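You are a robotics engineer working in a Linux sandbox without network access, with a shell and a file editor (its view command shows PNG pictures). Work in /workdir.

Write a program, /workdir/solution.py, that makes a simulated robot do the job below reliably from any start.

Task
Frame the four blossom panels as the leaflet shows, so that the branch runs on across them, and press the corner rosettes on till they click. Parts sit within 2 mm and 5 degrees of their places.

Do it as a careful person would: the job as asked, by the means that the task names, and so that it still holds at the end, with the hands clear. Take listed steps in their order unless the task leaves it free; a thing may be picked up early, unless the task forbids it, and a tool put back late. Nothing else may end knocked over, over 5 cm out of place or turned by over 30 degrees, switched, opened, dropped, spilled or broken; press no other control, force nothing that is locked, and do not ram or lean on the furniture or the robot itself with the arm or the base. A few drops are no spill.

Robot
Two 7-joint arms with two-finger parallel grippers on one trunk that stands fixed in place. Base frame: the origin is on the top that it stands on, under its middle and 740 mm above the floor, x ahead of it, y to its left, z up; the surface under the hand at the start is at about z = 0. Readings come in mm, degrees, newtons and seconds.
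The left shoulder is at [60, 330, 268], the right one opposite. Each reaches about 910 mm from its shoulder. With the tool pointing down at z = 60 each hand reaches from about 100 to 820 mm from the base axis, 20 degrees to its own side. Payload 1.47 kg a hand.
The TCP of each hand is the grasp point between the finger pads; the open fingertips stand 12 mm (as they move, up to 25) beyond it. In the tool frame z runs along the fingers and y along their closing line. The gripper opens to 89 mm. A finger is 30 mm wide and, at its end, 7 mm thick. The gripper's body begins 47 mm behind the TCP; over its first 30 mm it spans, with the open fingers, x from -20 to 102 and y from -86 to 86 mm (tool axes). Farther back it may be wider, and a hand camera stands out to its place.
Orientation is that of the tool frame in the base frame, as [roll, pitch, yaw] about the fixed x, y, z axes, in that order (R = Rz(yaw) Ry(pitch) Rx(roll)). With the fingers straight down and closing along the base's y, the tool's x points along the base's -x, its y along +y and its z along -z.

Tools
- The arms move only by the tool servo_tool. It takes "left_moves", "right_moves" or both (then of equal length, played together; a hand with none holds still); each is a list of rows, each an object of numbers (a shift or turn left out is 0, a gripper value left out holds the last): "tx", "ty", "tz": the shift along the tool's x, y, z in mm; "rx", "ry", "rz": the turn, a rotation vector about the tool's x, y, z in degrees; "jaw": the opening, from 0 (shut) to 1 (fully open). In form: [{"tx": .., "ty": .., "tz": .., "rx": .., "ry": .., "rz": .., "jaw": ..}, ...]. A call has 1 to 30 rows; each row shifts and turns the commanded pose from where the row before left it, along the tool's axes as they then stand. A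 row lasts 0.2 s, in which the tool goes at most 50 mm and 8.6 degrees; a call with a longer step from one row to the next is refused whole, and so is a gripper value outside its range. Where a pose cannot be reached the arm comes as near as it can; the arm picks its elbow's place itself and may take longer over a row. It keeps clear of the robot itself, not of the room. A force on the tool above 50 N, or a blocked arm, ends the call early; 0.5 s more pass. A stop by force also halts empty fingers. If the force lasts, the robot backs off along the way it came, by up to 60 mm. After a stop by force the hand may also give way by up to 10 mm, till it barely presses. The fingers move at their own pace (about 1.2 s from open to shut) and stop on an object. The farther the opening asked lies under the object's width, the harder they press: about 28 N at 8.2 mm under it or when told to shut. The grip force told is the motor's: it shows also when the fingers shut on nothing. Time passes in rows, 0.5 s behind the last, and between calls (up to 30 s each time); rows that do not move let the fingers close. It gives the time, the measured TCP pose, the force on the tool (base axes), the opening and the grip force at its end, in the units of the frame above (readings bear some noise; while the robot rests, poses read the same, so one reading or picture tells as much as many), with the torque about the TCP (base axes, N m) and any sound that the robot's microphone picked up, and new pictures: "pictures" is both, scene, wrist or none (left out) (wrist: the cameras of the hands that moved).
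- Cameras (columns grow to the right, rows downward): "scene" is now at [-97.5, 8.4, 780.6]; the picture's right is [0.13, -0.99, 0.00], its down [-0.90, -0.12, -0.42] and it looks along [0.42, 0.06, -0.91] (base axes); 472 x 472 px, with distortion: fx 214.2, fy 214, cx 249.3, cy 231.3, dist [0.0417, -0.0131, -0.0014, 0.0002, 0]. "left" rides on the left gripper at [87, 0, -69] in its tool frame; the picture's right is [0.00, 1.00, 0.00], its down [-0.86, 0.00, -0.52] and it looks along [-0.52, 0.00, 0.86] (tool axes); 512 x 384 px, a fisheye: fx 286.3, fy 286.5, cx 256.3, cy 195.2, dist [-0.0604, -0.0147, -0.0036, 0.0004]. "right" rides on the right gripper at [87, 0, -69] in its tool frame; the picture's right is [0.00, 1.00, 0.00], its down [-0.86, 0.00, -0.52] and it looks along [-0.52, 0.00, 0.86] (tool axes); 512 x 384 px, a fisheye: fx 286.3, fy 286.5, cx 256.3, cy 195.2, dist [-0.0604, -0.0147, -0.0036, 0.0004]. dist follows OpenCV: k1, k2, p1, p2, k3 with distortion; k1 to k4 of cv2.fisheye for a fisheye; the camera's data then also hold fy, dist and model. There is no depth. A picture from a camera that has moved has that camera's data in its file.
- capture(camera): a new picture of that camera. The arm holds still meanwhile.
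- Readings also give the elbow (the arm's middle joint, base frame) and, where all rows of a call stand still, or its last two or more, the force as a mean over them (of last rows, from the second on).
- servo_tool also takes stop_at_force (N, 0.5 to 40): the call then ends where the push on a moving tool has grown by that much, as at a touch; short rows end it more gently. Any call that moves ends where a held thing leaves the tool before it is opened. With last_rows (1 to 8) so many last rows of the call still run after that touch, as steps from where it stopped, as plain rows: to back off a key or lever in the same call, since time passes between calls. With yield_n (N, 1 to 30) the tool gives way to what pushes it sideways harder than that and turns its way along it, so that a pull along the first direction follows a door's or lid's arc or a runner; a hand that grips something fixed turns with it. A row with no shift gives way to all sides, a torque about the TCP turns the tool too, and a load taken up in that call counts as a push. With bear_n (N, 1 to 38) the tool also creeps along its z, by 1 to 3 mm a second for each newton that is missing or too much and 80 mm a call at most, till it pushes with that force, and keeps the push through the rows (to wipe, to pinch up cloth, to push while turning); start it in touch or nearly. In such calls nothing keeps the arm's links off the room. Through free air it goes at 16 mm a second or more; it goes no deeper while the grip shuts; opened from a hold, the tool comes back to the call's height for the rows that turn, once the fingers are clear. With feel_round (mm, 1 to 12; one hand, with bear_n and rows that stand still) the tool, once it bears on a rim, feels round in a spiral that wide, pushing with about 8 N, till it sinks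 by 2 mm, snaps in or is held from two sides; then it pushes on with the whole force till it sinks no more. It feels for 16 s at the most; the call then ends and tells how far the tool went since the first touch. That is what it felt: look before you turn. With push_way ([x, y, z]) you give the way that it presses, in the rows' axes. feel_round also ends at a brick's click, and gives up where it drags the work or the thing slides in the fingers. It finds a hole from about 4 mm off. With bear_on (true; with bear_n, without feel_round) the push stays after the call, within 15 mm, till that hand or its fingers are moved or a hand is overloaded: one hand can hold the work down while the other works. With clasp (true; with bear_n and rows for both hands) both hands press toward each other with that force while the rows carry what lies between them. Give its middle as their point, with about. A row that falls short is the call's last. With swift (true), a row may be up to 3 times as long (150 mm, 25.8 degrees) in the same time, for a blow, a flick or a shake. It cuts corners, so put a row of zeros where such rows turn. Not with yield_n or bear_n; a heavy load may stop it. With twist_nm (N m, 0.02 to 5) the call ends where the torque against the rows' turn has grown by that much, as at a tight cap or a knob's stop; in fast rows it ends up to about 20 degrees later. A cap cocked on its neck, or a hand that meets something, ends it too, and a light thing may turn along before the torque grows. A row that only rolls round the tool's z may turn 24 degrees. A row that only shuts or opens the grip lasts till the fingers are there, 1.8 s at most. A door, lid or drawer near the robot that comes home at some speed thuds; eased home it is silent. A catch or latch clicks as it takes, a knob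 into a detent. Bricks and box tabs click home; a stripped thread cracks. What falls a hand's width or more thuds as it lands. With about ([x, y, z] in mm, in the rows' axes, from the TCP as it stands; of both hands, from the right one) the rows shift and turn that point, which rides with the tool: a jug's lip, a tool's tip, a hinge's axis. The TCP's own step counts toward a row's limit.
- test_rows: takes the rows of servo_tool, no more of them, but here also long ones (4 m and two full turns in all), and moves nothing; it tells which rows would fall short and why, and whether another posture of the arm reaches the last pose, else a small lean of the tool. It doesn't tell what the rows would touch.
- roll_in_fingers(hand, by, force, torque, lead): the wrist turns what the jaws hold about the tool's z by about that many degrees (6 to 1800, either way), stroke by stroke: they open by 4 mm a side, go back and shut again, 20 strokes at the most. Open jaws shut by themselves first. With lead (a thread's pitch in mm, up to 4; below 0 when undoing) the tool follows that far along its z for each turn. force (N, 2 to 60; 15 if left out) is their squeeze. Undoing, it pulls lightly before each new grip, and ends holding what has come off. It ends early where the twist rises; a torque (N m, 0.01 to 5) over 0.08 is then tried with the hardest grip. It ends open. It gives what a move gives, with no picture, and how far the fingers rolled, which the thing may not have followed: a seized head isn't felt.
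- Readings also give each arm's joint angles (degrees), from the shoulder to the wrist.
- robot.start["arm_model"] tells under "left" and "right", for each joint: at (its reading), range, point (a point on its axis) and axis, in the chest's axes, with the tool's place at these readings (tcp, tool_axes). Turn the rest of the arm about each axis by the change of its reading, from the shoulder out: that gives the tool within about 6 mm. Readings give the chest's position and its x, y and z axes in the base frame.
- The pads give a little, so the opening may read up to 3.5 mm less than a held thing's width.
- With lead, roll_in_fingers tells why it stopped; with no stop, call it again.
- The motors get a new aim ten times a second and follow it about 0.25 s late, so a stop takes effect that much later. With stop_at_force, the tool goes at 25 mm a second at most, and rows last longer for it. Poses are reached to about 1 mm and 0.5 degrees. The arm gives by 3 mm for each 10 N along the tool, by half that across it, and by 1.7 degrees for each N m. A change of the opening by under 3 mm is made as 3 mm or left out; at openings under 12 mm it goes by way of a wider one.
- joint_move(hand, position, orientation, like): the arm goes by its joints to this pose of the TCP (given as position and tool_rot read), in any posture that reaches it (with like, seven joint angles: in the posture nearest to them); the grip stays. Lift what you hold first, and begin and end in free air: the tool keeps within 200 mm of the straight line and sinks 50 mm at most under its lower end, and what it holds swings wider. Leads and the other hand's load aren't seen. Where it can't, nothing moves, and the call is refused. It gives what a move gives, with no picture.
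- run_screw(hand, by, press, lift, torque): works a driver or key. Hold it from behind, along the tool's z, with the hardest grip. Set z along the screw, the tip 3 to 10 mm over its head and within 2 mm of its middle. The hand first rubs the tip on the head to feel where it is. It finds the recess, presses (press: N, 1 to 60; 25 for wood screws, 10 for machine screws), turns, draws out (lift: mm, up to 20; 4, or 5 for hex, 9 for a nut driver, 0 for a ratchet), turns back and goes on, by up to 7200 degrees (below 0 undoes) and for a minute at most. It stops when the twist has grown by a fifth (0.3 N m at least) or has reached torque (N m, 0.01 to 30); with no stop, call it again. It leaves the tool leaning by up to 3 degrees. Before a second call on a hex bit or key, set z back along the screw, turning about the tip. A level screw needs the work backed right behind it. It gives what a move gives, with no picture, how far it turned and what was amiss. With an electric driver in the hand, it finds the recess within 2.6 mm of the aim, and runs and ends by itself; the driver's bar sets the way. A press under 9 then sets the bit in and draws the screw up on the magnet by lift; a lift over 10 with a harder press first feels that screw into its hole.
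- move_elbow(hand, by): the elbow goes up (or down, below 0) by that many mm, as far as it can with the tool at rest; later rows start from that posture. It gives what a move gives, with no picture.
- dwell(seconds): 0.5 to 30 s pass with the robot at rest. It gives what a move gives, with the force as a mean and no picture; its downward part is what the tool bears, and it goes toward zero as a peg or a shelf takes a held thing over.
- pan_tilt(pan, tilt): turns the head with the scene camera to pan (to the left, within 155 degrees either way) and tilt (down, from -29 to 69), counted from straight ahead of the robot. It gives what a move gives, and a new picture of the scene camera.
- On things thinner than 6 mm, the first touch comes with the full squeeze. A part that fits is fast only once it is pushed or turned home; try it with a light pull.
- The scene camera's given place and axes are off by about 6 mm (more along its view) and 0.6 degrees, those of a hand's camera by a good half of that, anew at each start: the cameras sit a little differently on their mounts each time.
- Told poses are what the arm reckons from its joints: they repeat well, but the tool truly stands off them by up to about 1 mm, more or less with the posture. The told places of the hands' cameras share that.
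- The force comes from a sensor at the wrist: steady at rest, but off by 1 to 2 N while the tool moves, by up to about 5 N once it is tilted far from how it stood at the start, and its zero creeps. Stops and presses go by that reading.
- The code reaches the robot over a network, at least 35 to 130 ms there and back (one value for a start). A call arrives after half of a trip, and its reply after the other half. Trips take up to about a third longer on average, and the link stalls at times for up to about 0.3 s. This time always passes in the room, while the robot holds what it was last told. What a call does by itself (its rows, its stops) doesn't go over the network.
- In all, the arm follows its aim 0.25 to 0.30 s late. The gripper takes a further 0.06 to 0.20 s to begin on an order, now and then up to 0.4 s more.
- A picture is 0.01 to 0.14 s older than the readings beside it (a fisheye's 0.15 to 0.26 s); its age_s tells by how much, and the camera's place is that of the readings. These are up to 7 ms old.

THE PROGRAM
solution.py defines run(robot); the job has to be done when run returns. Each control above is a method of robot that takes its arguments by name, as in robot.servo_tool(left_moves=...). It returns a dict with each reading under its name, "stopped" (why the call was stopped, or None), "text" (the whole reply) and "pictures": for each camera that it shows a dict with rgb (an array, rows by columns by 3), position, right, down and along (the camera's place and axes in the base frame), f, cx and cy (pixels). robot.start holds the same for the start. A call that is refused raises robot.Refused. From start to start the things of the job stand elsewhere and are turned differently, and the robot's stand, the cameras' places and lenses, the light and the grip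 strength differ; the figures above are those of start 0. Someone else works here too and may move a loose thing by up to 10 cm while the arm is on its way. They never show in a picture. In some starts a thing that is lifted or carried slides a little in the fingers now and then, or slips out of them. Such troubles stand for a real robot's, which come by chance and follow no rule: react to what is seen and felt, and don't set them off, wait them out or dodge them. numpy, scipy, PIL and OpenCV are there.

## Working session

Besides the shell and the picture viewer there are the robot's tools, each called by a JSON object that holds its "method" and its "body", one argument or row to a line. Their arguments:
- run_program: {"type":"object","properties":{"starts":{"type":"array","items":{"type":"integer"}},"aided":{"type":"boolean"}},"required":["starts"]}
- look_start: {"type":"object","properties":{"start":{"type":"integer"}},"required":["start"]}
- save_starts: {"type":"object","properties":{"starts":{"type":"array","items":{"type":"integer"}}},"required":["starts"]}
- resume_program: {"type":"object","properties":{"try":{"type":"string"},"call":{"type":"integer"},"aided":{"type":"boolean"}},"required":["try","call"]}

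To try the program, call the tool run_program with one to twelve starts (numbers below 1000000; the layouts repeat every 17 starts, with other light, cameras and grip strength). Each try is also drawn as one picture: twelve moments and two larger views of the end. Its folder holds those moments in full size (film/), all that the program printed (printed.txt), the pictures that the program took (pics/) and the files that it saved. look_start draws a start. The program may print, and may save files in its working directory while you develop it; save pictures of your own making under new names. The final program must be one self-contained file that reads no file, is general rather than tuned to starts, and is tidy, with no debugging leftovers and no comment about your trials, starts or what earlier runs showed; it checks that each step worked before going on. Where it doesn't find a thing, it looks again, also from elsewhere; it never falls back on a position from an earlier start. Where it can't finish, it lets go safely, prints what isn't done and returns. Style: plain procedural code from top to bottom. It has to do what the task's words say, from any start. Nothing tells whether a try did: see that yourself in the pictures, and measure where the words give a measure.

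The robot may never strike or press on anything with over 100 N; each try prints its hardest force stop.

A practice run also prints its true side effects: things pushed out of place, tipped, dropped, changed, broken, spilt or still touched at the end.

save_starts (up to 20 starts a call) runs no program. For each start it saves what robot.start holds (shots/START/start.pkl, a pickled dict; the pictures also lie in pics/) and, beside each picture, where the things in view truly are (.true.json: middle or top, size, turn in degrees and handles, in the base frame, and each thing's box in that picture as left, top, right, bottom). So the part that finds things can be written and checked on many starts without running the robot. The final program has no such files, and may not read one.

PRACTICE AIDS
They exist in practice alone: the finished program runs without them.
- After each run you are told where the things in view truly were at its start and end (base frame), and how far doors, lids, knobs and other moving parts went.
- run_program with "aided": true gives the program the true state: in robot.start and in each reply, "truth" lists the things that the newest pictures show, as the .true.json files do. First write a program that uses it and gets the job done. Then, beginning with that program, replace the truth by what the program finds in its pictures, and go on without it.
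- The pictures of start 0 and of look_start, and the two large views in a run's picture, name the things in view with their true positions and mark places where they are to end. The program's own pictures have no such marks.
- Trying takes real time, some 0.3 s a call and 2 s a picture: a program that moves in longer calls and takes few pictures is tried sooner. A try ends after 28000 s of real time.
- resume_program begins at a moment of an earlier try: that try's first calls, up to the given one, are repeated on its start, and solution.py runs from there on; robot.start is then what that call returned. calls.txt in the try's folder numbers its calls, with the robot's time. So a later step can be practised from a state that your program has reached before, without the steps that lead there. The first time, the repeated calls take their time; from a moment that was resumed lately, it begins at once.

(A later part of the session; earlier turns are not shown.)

```bash
cd /workdir && ls && wc -l src/*.py && cat build.sh
```

```text
build.sh
dev
pics
runs
shots
solution.py
src
start0
  143 src/a_base.py
   68 src/b_cam.py
  315 src/c_fit.py
  297 src/d_arm.py
  144 src/e_plan.py
  305 src/f_job.py
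   35 src/t_survey.py
   44 src/z_dev.py
 1351 total
#!/bin/sh
cd /workdir
cat src/a_base.py src/b_cam.py src/c_fit.py src/d_arm.py src/e_plan.py src/f_job.py > solution.py
[ "$1" = final ] || cat src/z_dev.py >> solution.py
python3 -c "import ast;ast.parse(open('solution.py').read())"
```

```bash
cd /workdir && cat src/a_base.py src/b_cam.py
```

```text
"""Frames the four blossom panels: panels, long mouldings, short mouldings, rosettes.

Lengths are in mm and angles in degrees. A pose is a 4 x 4 matrix. A part's own frame has its
origin in the middle of its underside and x along its length.
"""
from itertools import product
from types import SimpleNamespace

import cv2
import numpy as np
from numpy.linalg import inv, norm
from scipy.ndimage import gaussian_filter1d, map_coordinates
from scipy.spatial.transform import Rotation

HANDS = ("left", "right")
OTHER = {"left": "right", "right": "left"}
OUTWARD = {"left": 1, "right": -1}

# What the program knows at present: the last readings, the arms and the things on the table.
now = SimpleNamespace()


class Trouble(Exception):
    """A step did not work out."""


# ---------------------------------------------------------------- poses and solids

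def pose(x=0.0, y=0.0, z=0.0, yaw=0.0, pitch=0.0, roll=0.0):
    matrix = np.eye(4)
    matrix[:3, :3] = Rotation.from_euler("xyz", [roll, pitch, yaw], degrees=True).as_matrix()
    matrix[:3, 3] = x, y, z
    return matrix


def from_step(step):
    """The pose for a shift and a rotation vector."""
    matrix = np.eye(4)
    matrix[:3, :3] = cv2.Rodrigues(np.radians(step[3:6]))[0]
    matrix[:3, 3] = step[:3]
    return matrix


def step_between(start, end):
    """Shift and rotation vector from one pose to another, in the axes of the first."""
    change = inv(start) @ end
    return np.r_[change[:3, 3], Rotation.from_matrix(change[:3, :3]).as_rotvec(degrees=True)]


def carried(frame, points):
    return np.asarray(points, float) @ frame[:3, :3].T + frame[:3, 3]


def raised(frame, by):
    return pose(z=by) @ frame


def yaw_of(frame):
    return np.degrees(np.arctan2(frame[1, 0], frame[0, 0]))


def wrapped(angle):
    return (angle + 180) % 360 - 180


def unit(vectors):
    return vectors / (norm(vectors, axis=-1, keepdims=True) + 1e-12)


def prism(outline, low, high):
    """An upright convex prism, as ten planes (outward normal and offset), some of them repeated."""
    outline = np.asarray(outline, float)
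    along = unit(np.roll(outline, -1, 0) - outline)
    normals = np.c_[along[:, 1], -along[:, 0]]
    sides = np.c_[normals, np.zeros(len(outline)), -(normals * outline).sum(1)]
    return np.resize(np.vstack([sides, [0, 0, 1, -high], [0, 0, -1, low]]), (10, 4))


def oblong(x0, x1, y0, y1):
    (x0, x1), (y0, y1) = sorted((x0, x1)), sorted((y0, y1))
    return [(x0, y0), (x1, y0), (x1, y1), (x0, y1)]


def octagon(radius, x=0.0, y=0.0):
    """An octagon with flats toward x and y; the radius is that of its corners."""
    angles = np.radians(np.arange(22.5, 360, 45))
    return np.c_[x + radius * np.cos(angles), y + radius * np.sin(angles)]


def solids_at(frame, prisms):
    return np.array([prism(*shape) for shape in prisms]) @ inv(frame)


def distance_to(solids, points):
    """Roughly how far each point is from the nearest solid; never more than it truly is."""
    return (np.tensordot(points, solids[..., :3], (-1, -1)) + solids[..., 3]).max(-1).min(-1)


def ray_lengths(solids, eye, rays):
    """How far each ray goes till it meets each solid (infinite where it misses)."""
    rate = np.tensordot(rays, solids[..., :3], (-1, -1)) + 1e-12
    reach = -(solids[..., :3] @ eye + solids[..., 3]) / rate
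    enter = np.where(rate < 0, reach, 0).max(-1)
    leave = np.where(rate > 0, reach, np.inf).min(-1)
    return np.where(enter < leave, enter, np.inf)


# ---------------------------------------------------------------- the kit

POCKET = (46.9, 140.9)
POCKET_X = (-93, -31, 31, 93)
POCKET_FLOOR, BOARD_TOP, FRAME_TOP, PEG_TOP, ROSETTE_TOP = 9, 12, 32, 40, 47
PEG_X, PEG_Y = 134, 88
CORNERS = list(product((-PEG_X, PEG_X), (-PEG_Y, PEG_Y)))

# The leaflet's picture: the panels from left to right, with the middles of their blossoms.
BLOSSOMS = {
    "white": [(54, -12), (15.5, 3)],
    "pink": [(33, -8), (0.5, 10), (-58, -8)],
    "red": [(62, 8), (44, -10), (-19, 7), (-44, -10)],
    "blue": [(39, 9), (-7, -8), (-27, 11), (-48, -8), (-67, 8)],
}

# Each kind of thing as prisms (outline, low, high), and its length and width.
PRISMS = {
    "panel": [(oblong(-70, 70, -23, 23), 0, 15.7)],
    "long": [(oblong(-121.5, 121.5, -12, 12), 0, 17.7)]
            + [(oblong(s * 121, s * 146, -12, 12), 0, 10) for s in (-1, 1)],
    "short": [(oblong(-76, 76, -12, 12), 0, 17.7)]
             + [(oblong(s * 75.5, s * 100, -12, 12), 10, 20) for s in (-1, 1)],
    "rosette": [(octagon(13), 0, 7.5), (octagon(5), 7, 14)],
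    "board": [(oblong(-146, 146, -100, 100), 0, POCKET_FLOOR)]
             + [(oblong(-146, 146, s * 71.5, s * 100), 8, BOARD_TOP) for s in (-1, 1)]
             + [(oblong(s * 117.5, s * 146, -99, 99), 8, BOARD_TOP) for s in (-1, 1)]
             + [(oblong(x - 6.5, x + 6.5, -99, 99), 8, BOARD_TOP) for x in (-62, 0, 62)],
}
PEGS = [(octagon(4.5, x, y), BOARD_TOP, PEG_TOP) for x, y in CORNERS]
SIZE = {"panel": (140, 46), "long": (292, 24), "short": (200, 24), "rosette": (24, 24),
        "board": (292, 200), "leaflet": (420, 193)}
LEAFLET_HEIGHT = 265

# The parts in the leaflet's order, and how many there are of each.
COUNT = {"panel": 4, "long": 2, "short": 2, "rosette": 4}


# ---------------------------------------------------------------- cameras

CAMERA_MOUNT = pose(87, 0, -69, yaw=90, roll=-31.17)


def project(lens, camera, points):
    """The pixels at which a camera sees these points, and whether they are well inside its picture."""
    local = (points - camera[:3, 3]) @ camera[:3, :3]
    sideways = norm(local[..., :2], axis=-1) + 1e-9
    angle = np.arctan2(sideways, local[..., 2])
    if lens["model"] == "fisheye":
        radius = angle * np.polyval([*lens["dist"][3::-1], 1], angle ** 2)
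    else:
        slope = np.tan(np.minimum(angle, 1.0))
        radius = slope * np.polyval([lens["dist"][4], lens["dist"][1], lens["dist"][0], 1], slope ** 2)
    pixels = local[..., :2] * (radius / sideways)[..., None] * [lens["f"], lens["fy"]] + [lens["cx"], lens["cy"]]
    size = np.array(lens["rgb"].shape[1::-1])
    return pixels, (angle < 0.98) & (pixels > 4).all(-1) & (pixels < size - 5).all(-1)


def tint_of(rgb):
    """Red and blue against green, as logarithms: a shadow leaves them much as they are."""
    logs = np.log(cv2.GaussianBlur(rgb.astype(np.float32), (0, 0), 0.7) + 6)
    return logs[..., [0, 2]] - logs[..., [1]]


def table_tint(tint):
    greenish = (tint < -0.04).all(-1)
    return np.median(tint[greenish], axis=0)


def colours(tint, table):
    """Which pixels are gold and which are the table's green."""
    red, blue = np.moveaxis(tint - table, -1, 0)
    return (red > 0.2) & (blue < -0.22), (abs(red) < 0.14) & (abs(blue) < 0.2)


def look(hand):
    """A picture from a hand's camera, taken at rest, with the pose of the tool."""
    servo(hand, [{}], pictures="wrist")
    lens = now.read["pictures"][hand]
    tint = tint_of(lens["rgb"])
    if now.arms[hand].table_tint is None:
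        now.arms[hand].table_tint = table_tint(tint)
    return SimpleNamespace(hand=hand, lens=lens, tool=tool_pose(hand), gap=finger_gap(hand),
                           tint=tint, logs=np.log(lens["rgb"].astype(np.float32) + 20))


def camera_of(view):
    return view.tool @ now.arms[view.hand].mount


def find_table(lens):
    """The table's top in a picture of the scene camera: its pose (y toward the wall) and size."""
    camera = np.eye(4)
    camera[:3] = np.transpose([lens[key] for key in ("right", "down", "along", "position")])
    x, y = np.meshgrid(np.arange(-700, 1300, 5.0), np.arange(-1300, 1300, 5.0))
    pixels, seen = project(lens, camera, np.dstack([x, y, 0 * x]))
    tint = tint_of(lens["rgb"])
    green = colours(tint, table_tint(tint))[1] & (tint[..., 0] < -0.02)
    top = cv2.remap(green.astype(np.uint8), pixels.astype(np.float32), None, cv2.INTER_NEAREST) & seen
    count, labels, stats, _ = cv2.connectedComponentsWithStats(cv2.morphologyEx(top, cv2.MORPH_OPEN, np.ones((5, 5))))
    top = np.isin(labels, [i for i in range(1, count) if stats[i, cv2.CC_STAT_AREA] > 400])
    centre, size, yaw = cv2.minAreaRect(np.c_[x[top], y[top]].astype(np.float32))
    yaw = (yaw + 90 * (size[0] < size[1])) % 180 - 180
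    return pose(*centre, yaw=yaw), (max(size), min(size))
```

```bash
cd /workdir && cat src/c_fit.py
```

```text
# ---------------------------------------------------------------- fitting outlines to pictures

# How far a pose may be from the guess: along x, y, z (mm) and about them (degrees).
ON_TABLE = np.array([10, 10, 0.7, 0.3, 0.2, 5])
BOARD_NEARBY = np.array([5, 5, 1.0, 0.3, 0.3, 2])


def edges_of(outline, low, high, upright=True):
    """Points on a prism's edges, each with the edge's direction and the normals of its two faces."""
    corners = np.c_[outline, np.zeros(len(outline))]
    sides = np.roll(corners, -1, 0) - corners
    up = np.array([0, 0, 1.0])
    normals = unit(np.cross(sides, up))
    edges = []
    for corner, side, normal, before in zip(corners, sides, normals, np.roll(normals, 1, 0)):
        count = int(np.clip(np.sqrt(norm(side)) * 2, 3, 28))
        for share in np.linspace(0, 1, count + 2)[1:-1]:
            edges += [(corner + share * side + z * up, unit(side), normal, face)
                      for z, face in ((low, -up), (high, up))]
        if upright:
            edges += [(corner + z * up, up, normal, before) for z in np.linspace(low, high, 5)[1:-1]]
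    return edges


EDGES = {kind: np.array([edge for shape in shapes for edge in edges_of(*shape)])
         for kind, shapes in PRISMS.items()}
EDGES["rosette"] = np.array(edges_of(*PRISMS["rosette"][0]))
EDGES["board"] = np.array(edges_of(oblong(-146, 146, -100, 100), 0, BOARD_TOP) + [
    edge for x in POCKET_X for edge in edges_of(
        oblong(x - POCKET[0] / 2, x + POCKET[0] / 2, -POCKET[1] / 2, POCKET[1] / 2)[::-1],
        POCKET_FLOOR, BOARD_TOP, upright=False)])


def thing(kind, frame, name=None):
    return SimpleNamespace(kind=kind, name=name or kind, pose=frame, seat=None)


def finger_solids(view):
    """The fingers and their linkage, as they stand in a picture."""
    inner, shapes = view.gap / 2 - 0.5, []
    for side in (-1, 1):
        shapes += [(oblong(-16, 16, side * inner, side * (inner + 9.5)), 0, finger_length(view.gap) + 1),
                   (oblong(-17, 17, side * inner, side * (inner + 18)), -38, 8),
                   (oblong(-24, 24, side * inner, side * 95), -90, -22)]
    return solids_at(view.tool, shapes + [(oblong(-60, 38, -55, 55), -130, -48)])


def visible_edges(view, item):
    """Which edge points of a thing lie on its outline in this view, with the table or board behind."""
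    eye = camera_of(view)[:3, 3]
    points = carried(item.pose, EDGES[item.kind][:, 0])
    along, one_face, other_face = np.moveaxis(EDGES[item.kind][:, 1:] @ item.pose[:3, :3].T, 1, 0)
    rays = points - eye
    chosen = ((rays * one_face).sum(1) * (rays * other_face).sum(1) < 0) & project(view.lens, camera_of(view), points)[1]
    outward = unit(np.cross(along, rays))
    outward *= np.sign((outward * (one_face + other_face)).sum(1))[:, None]
    groups = [solids_at(item.pose, PRISMS[item.kind]), solids_at(now.board.pose, PRISMS["board"]),
              solids_at(now.board.pose, PEGS), finger_solids(view), now.tall]
    groups += [solids_at(part.pose, PRISMS[part.kind]) for part in now.parts if part is not item]
    owner = np.repeat(np.arange(len(groups)), [len(group) for group in groups])
    first_met = []
    for aside in (-0.008, 0.012):
        lengths = ray_lengths(np.vstack(groups), eye, unit(rays[chosen]) + aside * outward[chosen])
        met = lengths.min(1) < norm(rays[chosen], axis=1) + 60
        first_met.append(np.where(met, owner[lengths.argmin(1)], -1))
    backdrop = (-1, 0) if item.kind == "board" else (-1, 1)
    chosen[chosen] = (first_met[0] == 0) & np.isin(first_met[1], backdrop)
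    return chosen, points[chosen], along[chosen], outward[chosen]


def edge_marks(view, item, reach):
    """Looks across a thing's outline, `reach` pixels either way, for where its colour ends."""
    chosen, points, along, outward = visible_edges(view, item)
    pixels, ahead, beside = (project(view.lens, camera_of(view), points + d)[0] for d in (0, along, outward))
    tangent = unit(ahead - pixels)
    normal = tangent[:, ::-1] * [1, -1]
    normal *= np.sign((normal * (beside - pixels)).sum(1))[:, None]
    steps = np.arange(-reach - 2, reach + 2.1, 0.25)
    shade = view.logs @ np.float32((0.5, -1.5, 0) if item.kind == "board" else (1, 0, -1))
    profile = 0
    for aside in (-1.2, 0, 1.2):
        at = (pixels + aside * tangent)[:, None] + steps[:, None] * normal[:, None]
        profile = profile + map_coordinates(shade, [at[..., 1], at[..., 0]], order=1, mode="nearest") / 3
    fall = -4 * gaussian_filter1d(profile, 3, axis=1, order=1, mode="nearest")
    peak = (fall * (1 - 0.4 * (steps / steps[-1]) ** 2))[:, 6:-6].argmax(1) + 6
    before, here, after = (fall[np.arange(len(peak)), peak + i] for i in (-1, 0, 1))
    shift = steps[peak] + np.clip(0.125 * (before - after) / np.minimum(before - 2 * here + after, -1e-6), -0.5, 0.5)
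    return SimpleNamespace(
        view=view, points=points, pixels=pixels + shift[:, None] * normal, normal=normal,
        found=(here > 0.05) & (abs(shift) < reach), shift=shift, lengthwise=abs(EDGES[item.kind][chosen, 1, 0]) > 0.7)


def misfit(marks, camera, motion):
    """How many pixels the outline, moved by `motion`, is off the marks."""
    pixels = project(marks.view.lens, camera, carried(motion, marks.points))[0]
    return ((pixels - marks.pixels) * marks.normal).sum(1)[marks.found]


def best_step(residuals, guess, spread, scale):
    """The step with the least residuals, outliers aside, that stays near the guess."""
    step = np.zeros(len(spread))
    errors = residuals(step)
    slopes = np.transpose([(residuals(d) - errors) / 0.01 for d in 0.01 * np.eye(len(spread))])
    for factor in (4, 3, 2, 1.5, 1, 1, 1):
        weights = 1 / (1 + ((errors + slopes @ step) / (factor * scale)) ** 2)
        normal = slopes.T * weights @ slopes + np.diag(spread ** -2.0)
        step = np.linalg.solve(normal, guess * spread ** -2.0 - slopes.T * weights @ errors)
    return step


def fit(item, views, spread, reach=8, axes=None):
    """Moves a thing, and what is seated on it, till its outline lies on the pictures' edges.

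    The spread holds in the thing's own frame, or in `axes` if that is given. Returns the share of the outline that then lies on an edge, along the thing or across it,
    whichever is less."""
    members = [item] + [part for part in now.parts if item is now.board and part.seat is not None]
    guess = item.pose if axes is None else axes
    pivot = inv(item.pose) @ guess
    for search in [reach] * 2 + [r for r in (8, 4) if r < reach] + [2, 2]:
        marks = [edge_marks(view, member, search) for view in views for member in members]
        frame = item.pose @ pivot

        def residuals(step):
            motion = frame @ from_step(step) @ inv(frame)
            return np.concatenate([misfit(m, camera_of(m.view), motion) for m in marks])

        step = best_step(residuals, step_between(frame, guess), spread, 0.2 + search / 8)
        item.pose = frame @ from_step(step) @ inv(pivot)
        for member in members[1:]:
            member.pose = item.pose @ member.seat
    good = np.concatenate([m.found & (abs(m.shift) < 1.3) for m in marks])
    lengthwise = np.concatenate([m.lengthwise for m in marks])
    return min(good[group].sum() / max(group.sum(), 4) for group in (lengthwise, ~lengthwise))


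def calibrate(views):
    """Finds how the cameras truly sit on the hands, from views of the board as it lies still."""
    spread = np.r_[ON_TABLE * [1, 1, 0.3, 0.1, 0.1, 1], np.tile([1.5, 1.5, 1.5, 0.3, 0.3, 0.3], 2)]
    level = pose(*now.board.pose[:2, 3], yaw=yaw_of(now.board.pose))
    for search in (8, 8, 4, 2, 2):
        marks = [edge_marks(view, now.board, search) for view in views]
        frames = [now.board.pose] + [now.arms[hand].mount for hand in HANDS]

        def stepped(step):
            return [frame @ from_step(part) for frame, part in zip(frames, step.reshape(3, 6))]

        def residuals(step):
            board, *mounts = stepped(step)
            return np.concatenate([misfit(m, m.view.tool @ mounts[HANDS.index(m.view.hand)], board @ inv(frames[0]))
                                   for m in marks])

        guess = np.concatenate([step_between(*pair) for pair in zip(frames, (level, CAMERA_MOUNT, CAMERA_MOUNT))])
        now.board.pose, now.arms["left"].mount, now.arms["right"].mount = stepped(
            best_step(residuals, guess, spread, 0.4 + search / 8))


# ---------------------------------------------------------------- finding things on the table

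CELL = 2.5


def table_maps(views):
    """The table from straight above: the cells' places and how gold and how green each one is."""
    x, y = np.meshgrid(*(np.arange(-size / 2 - 20, size / 2 + 20, CELL) for size in now.table_size))
    cells = carried(now.table, np.dstack([x, y, 0 * x + 10]))
    gold_sum, green_sum, total = 0, 0, 1e-6
    for view in views:
        eye = camera_of(view)[:3, 3]
        pixels, seen = project(view.lens, camera_of(view), cells)
        if now.leaflet is not None:
            seen[seen] = ray_lengths(now.leaflet, eye, cells[seen] - eye)[:, 0] > 1
        tint = cv2.remap(view.tint, pixels.astype(np.float32), None, cv2.INTER_LINEAR)
        gold, green = colours(tint, now.arms[view.hand].table_tint)
        weight = seen * unit(eye - cells)[..., 2] ** 6
        gold_sum, green_sum = gold_sum + weight * gold, green_sum + weight * green
        total = total + weight * np.where(gold | green, 1, 0.1)
    on_top = (abs(x) < now.table_size[0] / 2) & (abs(y) < now.table_size[1] / 2)
    return cells, np.float32(on_top * gold_sum / total), np.float32(green_sum / total)


def oblong_scores(image, kind, angles):
    """For each cell, how well a lone oblong of this kind matches the map there, and at which angle."""
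    length, width = SIZE[kind]
    span = np.arange(-np.ceil((np.hypot(length, width) / 2 + 20) / CELL), 0)
    span = np.r_[span, 0, -span[::-1]] * CELL
    x, y = np.meshgrid(span, span)
    best, best_angle = np.full(image.shape, -9.0), np.zeros(image.shape)
    for angle in angles:
        cos, sin = np.cos(np.radians(angle)), np.sin(np.radians(angle))
        past_end, past_side = abs(x * cos + y * sin) - length / 2, abs(y * cos - x * sin) - width / 2
        inside = (past_end < 0) & (past_side < 0)
        rim = inside & (np.maximum(past_end, past_side) > -12)
        ends = (past_side < 0) & (abs(past_end - 7) < 5)
        sides = (past_end < 0) & (abs(past_side - 7) < 5)
        kernel = sum(weight * zone / zone.sum() for weight, zone in zip((0.5, 0.5, -0.5, -0.5), (inside, rim, ends, sides)))
        score = cv2.filter2D(image, -1, np.float32(kernel), borderType=cv2.BORDER_REPLICATE)
        best_angle[score > best] = angle
        best = np.maximum(best, score)
    return best, best_angle


def covered(cells, item, margin):
    """Which cells lie under a thing or within a margin of it."""
    local = carried(inv(item.pose), cells)[..., :2]
    return (abs(local) < np.array(SIZE[item.kind]) / 2 + margin).all(-1)


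def find_oblongs(cells, image, kind, angles, count, least):
    """The best matches for a kind of thing in a map, best first."""
    score, angle = oblong_scores(image, kind, angles)
    found = []
    while len(found) < count and score.max() > least:
        at = np.unravel_index(score.argmax(), score.shape)
        found.append(thing(kind, pose(*cells[at][:2], yaw=yaw_of(now.table) + angle[at])))
        score[covered(cells, found[-1], SIZE[kind][1] / 2 - 2)] = -9
    return found


def blossom_matches(panel, views):
    """How like each of the leaflet's panels this one looks: {(name, turn): correlation}."""
    spots = np.array([(x, y, 17) for x in range(-68, 69, 2) for y in range(-20, 21, 2)], float)
    points, matches = carried(panel.pose, spots), dict.fromkeys(product(BLOSSOMS, (0, 180)), 0.0)
    for view in views:
        eye = camera_of(view)[:3, 3]
        pixels, seen = project(view.lens, camera_of(view), points)
        seen &= ray_lengths(np.vstack([finger_solids(view), now.tall]), eye, points - eye).min(1) > 1
        if seen.mean() < 0.3:
            continue
        blueness = map_coordinates(view.tint[..., 1], pixels[seen].T[::-1], order=1)
        for name, turn in matches:
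            middles = np.cos(np.radians(turn)) * np.array(BLOSSOMS[name])
            petals = norm(spots[seen, None, :2] - middles, axis=2).min(1) < 10
            matches[name, turn] += unit(petals - petals.mean()) @ unit(blueness - blueness.mean()) / len(views)
    return matches


def name_panel(panel, views):
    """Names a panel by its blossoms and turns its frame the way the leaflet has it."""
    matches = blossom_matches(panel, views)
    panel.name, turn = max(matches, key=matches.get)
    panel.pose = panel.pose @ pose(yaw=turn)
    return matches[panel.name, turn]


def views_of(item, views, count):
    """The views that show a thing best."""
    middle = item.pose[:3, 3]

    def merit(view):
        return visible_edges(view, item)[0].sum() / norm(camera_of(view)[:3, 3] - middle) ** 2

    near = [view for view in views if project(view.lens, camera_of(view), middle)[1]]
    return sorted(near, key=merit, reverse=True)[:count]


def fit_loose(part, views, reach):
    """Fits a part that lies on the table; for a rosette it tries several turns of its corners."""
    if part.kind != "rosette":
        return fit(part, views, ON_TABLE, reach)
    results, guess = [], part.pose
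    for turn in (0, 15, -15):
        part.pose = guess @ pose(yaw=turn)
        quality = fit(part, views, ON_TABLE * [1, 1, 1, 1, 1, 10], reach)
        shifts = np.concatenate([edge_marks(view, part, 2).shift for view in views])
        results.append((np.sum(np.exp(-(shifts / 0.7) ** 2)) / max(len(shifts), 8), quality, part.pose))
    _, quality, found = max(results, key=lambda result: result[0])
    part.pose = found @ pose(yaw=45 * round(wrapped(yaw_of(guess) - yaw_of(found)) / 45))
    return quality


def find_board(views):
    """Finds the board and the leaflet."""
    cells, _, green = table_maps(views)
    boards = find_oblongs(cells, 1 - green, "board", range(0, 180, 2), 1, 0.6)
    if not boards:
        raise Trouble("the board is not to be seen")
    if now.leaflet is None:
        green[covered(cells, boards[0], 8)] = 1
        leaflets = find_oblongs(cells, 1 - green, "leaflet", range(-30, 31), 1, 0.35)
        if not leaflets:
            raise Trouble("the leaflet is not to be seen")
        now.leaflet = leaflet_solid(leaflets[0].pose)
        now.tall = np.vstack([now.tall, now.leaflet])
    upward = now.table[:3, 1] if now.board is None else now.board.pose[:3, 1]
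    now.board = boards[0]
    if now.board.pose[:3, 1] @ upward < 0:
        now.board.pose = now.board.pose @ pose(yaw=180)
    now.parts = [part for part in now.parts if part.seat is not None]
    for part in now.parts:
        part.pose = now.board.pose @ part.seat
    fit(now.board, views_of(now.board, views, 3), ON_TABLE)


def find_parts(views):
    """Lists the parts that lie loose."""
    cells, gold, _ = table_maps(views)
    now.parts = [part for part in now.parts if part.seat is not None]
    for kind in ("long", "panel", "short", "rosette"):
        for part in now.parts:
            gold[covered(cells, part, 4)] = 0
        missing = COUNT[kind] - len(seated(kind))
        if missing:
            now.parts += find_oblongs(cells, gold, kind, [0] if kind == "rosette" else range(0, 180, 2), missing, 0.45)
    for part in now.parts:
        best = views_of(part, views, 3)
        if part.seat is None and best:
            fit_loose(part, best[:2], 6)
            if part.kind == "panel":
                name_panel(part, best)


def seated(kind):
    return [part for part in now.parts if part.kind == kind and part.seat is not None]
```

```bash
cd /workdir && cat src/d_arm.py src/e_plan.py
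```

```text
# ---------------------------------------------------------------- the arms and the room round them

FINGERS_DOWN = pose(roll=180)
SURVEY_HEIGHT = 330
POST = [(octagon(46), 0, 55), (oblong(-30, 70, -29, 29), 55, 108)]


def finger_length(gap):
    """How far the fingertips stand beyond the TCP at this opening."""
    return np.interp(gap, [0, 24, 36, 46.5, 67, 89], [24.4, 25.2, 24.6, 23.3, 19.5, 12.3])


def hand_balls(gap):
    """Balls (x, y, z, radius) in the tool frame that fill out the hand."""
    balls = [(0, 0, -125, 56), (0, 0, -180, 48), (0, 0, -235, 50), (90, 0, -72, 27), (58, 0, -98, 28)]
    for side in (-1, 1):
        balls += [(x, side * (gap / 2 + 4), finger_length(gap) - 7, 7) for x in (-9, 9)]
        balls += [(0, side * (gap / 2 + 6), -15, 17), (0, side * (35 + 0.35 * gap), -60, 20),
                  (0, side * 16, -85, 40)]
    return np.array(balls, float)


def load_balls(kind, grip):
    """Balls in the tool frame that fill out a part held with this grip."""
    length, width = SIZE[kind]
    along = np.linspace(10 - length / 2, length / 2 - 10, length // 20 + 1)
    centres = carried(grip, [(x, y, 10) for x in along for y in {12 - width / 2, width / 2 - 12}])
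    return np.c_[centres, np.full(len(centres), 15)]


def set_up_arm(hand):
    model = now.robot.start["arm_model"][hand]
    chest = np.array(now.read["chest position"], float)
    points, axes = np.array(model["point"]) + chest, unit(np.array(model["axis"], float))
    twists = np.zeros((7, 4, 4))
    twists[:, :3, :3] = np.cross(np.eye(3), axes[:, None])
    twists[:, :3, 3] = np.cross(points, axes)
    home = np.eye(4)
    home[:3, :3] = Rotation.from_matrix(np.array(model["tool_axes"]).T).as_matrix()
    home[:3, 3] = model["tcp"] + chest
    return SimpleNamespace(
        points=points, axes=axes, twists=twists, home=home, zero=np.array(model["at"]),
        limits=np.array(model["range"]), foot=points[0, :2], aim=tool_pose(hand),
        mount=CAMERA_MOUNT, table_tint=None, parked=False, load=None, grip=None)


def arm_at(hand, joints):
    """The tool's pose and the joints' points and axes at these joint angles."""
    arm = now.arms[hand]
    turn = np.radians(joints - arm.zero)[:, None, None]
    frames = np.eye(4) + np.sin(turn) * arm.twists + (1 - np.cos(turn)) * (arm.twists @ arm.twists)
    for i in range(1, 7):
        frames[i] = frames[i - 1] @ frames[i]
    points = np.einsum("nij,nj->ni", frames[:, :3, :3], arm.points) + frames[:, :3, 3]
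    return frames[6] @ arm.home, points, np.einsum("nij,nj->ni", frames[:, :3, :3], arm.axes)


def joints_along(hand, joints, path):
    """The joint angles with which the arm would follow a path, or None where it could not."""
    limits, track = now.arms[hand].limits, []
    for goal in path:
        for _ in range(8):
            tool, points, axes = arm_at(hand, joints)
            turn = cv2.Rodrigues(goal[:3, :3] @ tool[:3, :3].T)[0].ravel()
            error = np.r_[(goal[:3, 3] - tool[:3, 3]) / 300, turn]
            if norm(error) < 0.004:
                break
            rates = np.c_[np.cross(axes, tool[:3, 3] - points) / 300, axes]
            joints = joints + np.degrees(rates @ np.linalg.solve(rates.T @ rates + 1e-3 * np.eye(6), error))
        else:
            return None
        stretched = joints[3] < 25
        if stretched or (joints < limits[:, 0] + 4).any() or (joints > limits[:, 1] - 4).any():
            return None
        track.append(joints)
    return track


def link_balls(hand, joints):
    """Balls in the base frame that fill out the arm from above the shoulder to the wrist."""
    shoulder, elbow, wrist, flange = arm_at(hand, joints)[1][[1, 3, 5, 6]]
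    centres = [shoulder + (elbow - shoulder) * s for s in (0.7, 1)]
    centres += [elbow + (wrist - elbow) * s for s in (0.2, 0.4, 0.6, 0.8, 1)] + [flange]
    return np.c_[centres, [60, 80, 80, 70, 60, 60, 60, 50]]


def balls_at(frame, balls):
    return np.c_[carried(frame, balls[:, :3]), balls[:, 3]]


def room_solids():
    """The walls round the table and the robot's own stand."""
    x, y = np.array(now.table_size) / 2
    walls = [oblong(-3000, 3000, y, 3000)] + [oblong(s * (x + 250), s * 3000, -3000, 3000) for s in (-1, 1)]
    solids = [solids_at(now.table, [(wall, -1000, 2000) for wall in walls]), solids_at(np.eye(4), POST),
              solids_at(pose(4, pitch=-7.5), [(octagon(28), 100, 900)])]
    solids += [solids_at(pose(*arm.foot), [(octagon(68), 0, 13), (octagon(51), 0, 320)]) for arm in now.arms.values()]
    return np.vstack(solids)


def leaflet_solid(frame):
    length, depth = SIZE["leaflet"]
    gable = [(-depth / 2, 0), (depth / 2, 0), (4, LEAFLET_HEIGHT), (-4, LEAFLET_HEIGHT)]
    return solids_at(frame @ pose(yaw=90, roll=90), [(gable, -length / 2, length / 2)])


def clearance(hand, path, balls, track=None):
    """The least gap on a path to the tall things; given the joints' track, also to the other arm."""
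    own = np.vstack([balls_at(tool, balls) for tool in path])
    gaps = []
    if track is not None:
        other = OTHER[hand]
        own = np.vstack([own] + [link_balls(hand, joints) for joints in track])
        theirs = np.vstack([link_balls(other, joint_angles(other)), balls_at(tool_pose(other), hand_balls(89)),
                            [*now.arms[other].foot, 268, 100]])
        gaps.append((norm(own[:, None, :3] - theirs[:, :3], axis=2) - theirs[:, 3]).min(1) - own[:, 3])
    gaps.append(distance_to(now.tall, own[:, :3]) - own[:, 3])
    return np.min(gaps)


def to_polar(hand, tool):
    """A tool pose as seen from the arm's foot: radius, bearing, height, wrist turn, pitch, roll."""
    x, y = tool[:2, 3] - now.arms[hand].foot
    bearing = np.degrees(np.arctan2(y, x))
    roll, pitch, yaw = Rotation.from_matrix((tool @ FINGERS_DOWN)[:3, :3]).as_euler("xyz", degrees=True)
    return np.array([np.hypot(x, y), bearing, tool[2, 3], wrapped(yaw - bearing), pitch, roll])


def from_polar(hand, polar):
    radius, bearing, height, turn, pitch, roll = polar
    x, y = now.arms[hand].foot + radius * np.array([np.cos(np.radians(bearing)), np.sin(np.radians(bearing))])
    return pose(x, y, height, bearing + turn, pitch, roll) @ FINGERS_DOWN


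def line(start, end, stride=35):
    """The poses on the straight way to `end`, one for each row."""
    step = step_between(start, end)
    count = int(max(norm(step[:3]) / stride, norm(step[3:]) / 7)) + 1
    return [start @ from_step(step * i / count) for i in range(1, count + 1)]


def arc(hand, start, end):
    """The poses on the way round the arm's foot between two polar poses, one for each row."""
    radius, bearing, height, turn, pitch, roll = end - start
    length = norm([radius, np.radians(bearing) * max(start[0], end[0]), height])
    count = int(max(length / 40, (np.hypot(bearing + turn, pitch) + abs(roll)) / 8)) + 1
    return [from_polar(hand, start + (end - start) * i / count) for i in range(1, count + 1)]


def ways(hand, joints, start, end):
    """Ways from one pose to another, the plainest first. Each is a list of legs: up, across, down."""
    first, last = to_polar(hand, start), to_polar(hand, end)
    wrist = OUTWARD[hand] * joints[6]
    first[3] = wrist + wrapped(first[3] - wrist)
    middle = (first[1] + last[1]) / 2
    turning_places = [None] + [(radius, bearing) for radius in (400, 310, 490, 245)
                               for bearing in (middle, first[1], last[1])]
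    for least, place in product((0, 200, 380), turning_places):
        height = max(first[2], last[2], least)
        up, down = np.r_[first[:2], height, first[3:]], np.r_[last[:2], height, last[3:]]
        stops = [up, down]
        if place is not None:
            stops[1:1] = [np.r_[place, height, stop[3], 0, 0] for stop in (up, down)]
        across = [tool for a, b in zip(stops, stops[1:]) for tool in arc(hand, a, b)]
        rise = [arc(hand, first, up)] if height > first[2] + 1 else []
        fall = [arc(hand, down, last)] if height > last[2] + 1 else []
        yield rise + [across] + fall


def find_way(hand, joints, start, end, balls):
    """The first way that is free and in reach, with the joint angles at its end; else None."""
    margin = min(20, clearance(hand, [start, end], balls) - 3)
    if margin < 0:
        return None
    tries = 0
    for legs in ways(hand, joints, start, end):
        path = sum(legs, [])
        if clearance(hand, path, balls) < margin:
            continue
        track = joints_along(hand, joints, path)
        if track is not None and clearance(hand, path, balls, track) >= min(margin, 5):
            return legs, track[-1]
        tries += 1
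        if tries == 5:
            break
    return None


# ---------------------------------------------------------------- moving

def tool_pose(hand):
    roll, pitch, yaw = now.read[hand + "_tool_rot"]
    return pose(*now.read[hand + "_position"], yaw, pitch, roll)


def joint_angles(hand):
    return np.array(now.read[hand + "_joint angles"], float)


def finger_gap(hand):
    return now.read[hand + "_finger_gap"]


def rows_for(start, path):
    names = ("tx", "ty", "tz", "rx", "ry", "rz")
    return [dict(zip(names, step_between(a, b).tolist())) for a, b in zip([start] + path, path)]


def servo(hand, rows, **options):
    now.read = now.robot.servo_tool(**{hand + "_moves": rows}, **options)


def in_reach(hand, legs):
    """Asks the robot whether it could follow these legs."""
    stride = -(-sum(map(len, legs)) // (30 - len(legs)))
    path = [tool for leg in legs for tool in leg[::-stride][::-1]]
    rows = rows_for(now.arms[hand].aim, path)
    return "fall short" not in now.robot.test_rows(**{hand + "_moves": rows})["text"]


def follow(hand, path):
    """Moves the tool through free air along these poses."""
    arm = now.arms[hand]
    arm.parked = False
    for i in range(0, len(path), 30):
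        piece = path[i:i + 30]
        servo(hand, rows_for(arm.aim, piece))
        arm.aim = tool_pose(hand) if now.read["stopped"] else piece[-1]
        if now.read["stopped"]:
            raise Trouble(now.read["stopped"])


def move(hand, goal, stride=35):
    follow(hand, line(now.arms[hand].aim, goal, stride))


def lower(hand, by, force):
    """Lowers the tool gently till it has gone this far or meets this force. Tells which it was."""
    arm = now.arms[hand]
    start = arm.aim
    servo(hand, rows_for(start, line(start, raised(start, -by), max(1.5, by / 29))), stop_at_force=force)
    stopped = now.read["stopped"]
    arm.aim = raised(start, tool_pose(hand)[2, 3] - start[2, 3] if stopped else -by)
    if stopped and "as was asked" not in stopped:
        raise Trouble(stopped)
    return bool(stopped)


def rise_to(hand, height):
    arm = now.arms[hand]
    if height > arm.aim[2, 3]:
        move(hand, raised(arm.aim, height - arm.aim[2, 3]), 15 if arm.load else 35)


def own_balls(hand):
    arm = now.arms[hand]
    balls = hand_balls(finger_gap(hand))
    return balls if arm.load is None else np.vstack([balls, load_balls(arm.load.kind, arm.grip)])


def travel(hand, goal):
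    """Takes the tool to a pose round whatever is in the way. Tells whether it got there."""
    arm = now.arms[hand]
    way = find_way(hand, joint_angles(hand), arm.aim, goal, own_balls(hand))
    if way is None or not in_reach(hand, way[0]):
        return False
    for leg in way[0]:
        follow(hand, leg)
    miss = step_between(arm.aim, tool_pose(hand))
    arm.aim = arm.aim @ from_step(0.3 * miss)
    return norm(miss[:3]) < 10


def set_gap(hand, gap):
    servo(hand, [{"jaw": float(np.clip(gap / 89, 0, 1))}])


def raise_elbow(hand):
    """Keeps the elbow up, where it is clear of everything and the wrist has its whole range."""
    if abs(joint_angles(hand)[2]) > 20:
        try:
            now.read = now.robot.move_elbow(hand=hand, by=200)
        except now.robot.Refused:
            pass


def park(hand):
    """Folds an arm up on its own side, out of the other's way."""
    if now.arms[hand].parked:
        return
    for bearing, radius in ((70, 270), (40, 260), (15, 260), (0, 260), (-20, 260)):
        if travel(hand, from_polar(hand, [radius, OUTWARD[hand] * bearing, SURVEY_HEIGHT, 0, 0, 0])):
            raise_elbow(hand)
            now.arms[hand].parked = True
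            return


# ---------------------------------------------------------------- planning a transfer

HOVER = 55
GRIP_HEIGHT = {"panel": 6.5, "long": 11, "short": 11, "rosette": 2}
# Where along a part to grip it so that the camera sees its near end; the best place first.
SIGHTED_SHIFTS = {"panel": (0, 12, -10), "long": (50, 62), "short": (8, 22), "rosette": (0,)}
OTHER_SHIFTS = {"panel": (30, -30, 48, -48), "long": (20, -20, -60, 95), "short": (-25, 45, -55, 60), "rosette": ()}
PEG_PLAY = 0.6


def free_seats(part):
    """The poses on the board in which this part may still go."""
    if part.kind == "panel":
        seats = [pose(POCKET_X[list(BLOSSOMS).index(part.name)], 0, POCKET_FLOOR, 90)]
    elif part.kind == "long":
        seats = [pose(0, s * (PEG_Y + PEG_PLAY), BOARD_TOP, yaw) for s in (-1, 1) for yaw in (0, 180)]
    elif part.kind == "short":
        seats = [pose(s * (PEG_X + PEG_PLAY), 0, BOARD_TOP, yaw) for s in (-1, 1) for yaw in (90, 270)]
    else:
        seats = [pose(x, y, FRAME_TOP, yaw) for x, y in CORNERS for yaw in np.arange(22.5, 360, 45)]
    return [seat for seat in seats if all(norm(seat[:2, 3] - done.seat[:2, 3]) > 5 for done in seated(part.kind))]


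def grasps(kind, awkward):
    """Tool poses in a part's frame, each with a cost. Awkward ones will do only to move it aside."""
    shifts = SIGHTED_SHIFTS[kind] + (OTHER_SHIFTS[kind] if awkward else ())
    leans = (0, 15, 30) + ((-12, 42, 52) if awkward else ())
    for turn, shift, lean in product(range(0, 360, 45 if kind == "rosette" else 180), shifts, leans):
        low_corner = 15 * abs(np.sin(np.radians(lean)))
        ahead = shift + (np.clip(lean / 2.5, -11, 11) if kind == "rosette" else 0)
        tips = pose(yaw=turn) @ pose(ahead, 0, GRIP_HEIGHT[kind] + low_corner, pitch=-lean) @ FINGERS_DOWN
        cost = abs(lean) / (6 if kind == "rosette" else 10) + abs(shift - shifts[0]) / 30
        yield tips @ pose(z=-finger_length(SIZE[kind][1])), cost


def strain(hand, tools):
    """How hard these tool poses are for an arm; infinite where they are plainly out of its reach."""
    wrist = tools[..., :3, 3] - 247 * tools[..., :3, 2] - [*now.arms[hand].foot, 268]
    radius = norm(wrist[..., :2], axis=-1)
    turn = wrapped(np.degrees(np.arctan2(tools[..., 1, 0], tools[..., 0, 0]) - np.arctan2(wrist[..., 1], wrist[..., 0])))
    possible = (radius > 190) & (norm(wrist, axis=-1) < 740) & (abs(turn) < 168)
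    return np.where(possible, ((radius - 450) / 230) ** 4 + (turn / 150) ** 4, np.inf)


def low_things(but):
    """The board and the parts, with room for flutes and blossoms."""
    solids = [solids_at(now.board.pose, PRISMS["board"] + PEGS)]
    solids += [solids_at(part.pose, [(outline, low, high + 2.5) for outline, low, high in PRISMS[part.kind]])
               for part in now.parts if part is not but]
    return np.vstack(solids)


def opening_for(part, tool):
    """How far to open to take a part with the tool at this pose; None where there is no room."""
    things = low_things(part)
    for gap, margin in ((SIZE[part.kind][1] + 15, 3), (SIZE[part.kind][1] + 8, 1)):
        tip = finger_length(gap)
        fingers = [(x, side * (gap / 2 + radius), tip - back, radius) for x in (-11.5, -4, 4, 11.5)
                   for side in (-1, 1) for back, radius in ((3, 3.5), (11, 3.5), (25, 7))]
        body = balls_at(tool, hand_balls(gap)[hand_balls(gap)[:, 2] < -40])
        balls = np.vstack([balls_at(tool, np.array(fingers)), body])
        if (distance_to(things, balls[:, :3]) - balls[:, 3]).min() > margin and (body[:, 2] - body[:, 3]).min() > 15:
            return gap
    return None


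def hover_over(target):
    return pose(z=HOVER + 3 - target[2, 3]) @ target


def rehearse(hand, part, grasp, gap, target):
    """Goes through a transfer in the model and asks the robot. Returns the stage that fails, if any."""
    empty = hand_balls(gap)
    loaded = np.vstack([empty, load_balls(part.kind, inv(grasp))])
    over_part, at_part = raised(part.pose, HOVER) @ grasp, part.pose @ grasp
    over_target, at_target = hover_over(target) @ grasp, target @ grasp
    if clearance(hand, [over_part, at_part], empty) < 4:
        return "take"
    if clearance(hand, [over_target, at_target], loaded) < 4:
        return "put"
    park(OTHER[hand])
    legs, joints, start = [], joint_angles(hand), now.arms[hand].aim
    for stage, over, at, balls in (("take", over_part, at_part, empty), ("put", over_target, at_target, loaded)):
        way = find_way(hand, joints, start, over, balls)
        dip = line(over, at) + line(at, over)
        track = way and joints_along(hand, way[1], dip)
        if not track or clearance(hand, dip, empty, track) < 0:
            return stage
        legs, joints, start = legs + way[0] + [line(over, at), line(at, over)], track[-1], over
        if not in_reach(hand, legs):
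            return stage
    return None


def plan_transfer(part, targets, costs, awkward):
    """The easiest way that works to bring a part to one of these poses; None if there is none."""
    takes, table = [], []
    for (grasp, cost), hand in product(list(grasps(part.kind, awkward)), HANDS):
        cost += strain(hand, part.pose @ grasp) + 0.5 * now.arms[hand].parked
        gap = opening_for(part, part.pose @ grasp) if np.isfinite(cost) else None
        if gap:
            takes.append((hand, grasp, gap))
            table.append(cost + (gap < SIZE[part.kind][1] + 10) + costs + strain(hand, targets @ grasp))
    table = np.array(table)
    for _ in range(150):
        if not np.isfinite(table).any():
            break
        take, index = np.unravel_index(table.argmin(), table.shape)
        hand, grasp, gap = takes[take]
        failed = rehearse(hand, part, grasp, gap, targets[index])
        if failed is None:
            return SimpleNamespace(hand=hand, grasp=grasp, gap=gap, index=index, target=targets[index])
        table[take, index if failed == "put" else slice(None)] = np.inf
        table[take] += 0.1
    return None


def free_spots(part):
    """Level poses on the table at which a part would lie well clear of everything else."""
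    length, width = SIZE[part.kind]
    x, y = np.array(now.table_size) / 2 - 60
    places = np.array([now.table @ pose(*at) for at in product(np.arange(-x, x, 35), np.arange(-y, y, 35))])
    spots = (places[:, None] @ [pose(yaw=yaw) for yaw in range(0, 45 if part.kind == "rosette" else 360, 30)]).reshape(-1, 4, 4)
    things = low_things(part)
    for along in np.linspace(-1, 1, length // 30 + 1) * (length - width) / 2:
        points = (spots @ [along, 0, 8, 1])[:, :3]
        on_top = (abs(carried(inv(now.table), points)[:, :2]) < (x, y)).all(1)
        spots = spots[on_top & (distance_to(things, points * [1, 1, 0] + [0, 0, 11]) > width / 2 + 28)
                      & (distance_to(now.tall, points) > width / 2 + 75)]
    return spots


def plan_relay(part):
    """A transfer to a free spot from which the part is easy to bring to its seat."""
    spots, seats = free_spots(part), now.board.pose @ np.array(free_seats(part))
    onward = np.full(len(spots), np.inf)
    for (grasp, cost), hand in product(list(grasps(part.kind, False)), HANDS):
        balls = hand_balls(SIZE[part.kind][1] + 15)
        tools = [tool for tool in seats @ grasp if np.isfinite(strain(hand, tool)) and clearance(hand, [tool], balls) >= 4]
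        if tools:
            onward = np.minimum(onward, cost + strain(hand, np.array(tools)).min() + 2 * strain(hand, spots @ grasp))
    return plan_transfer(part, spots, onward + norm(spots[:, :2, 3] - part.pose[:2, 3], axis=1) / 400, True)
```

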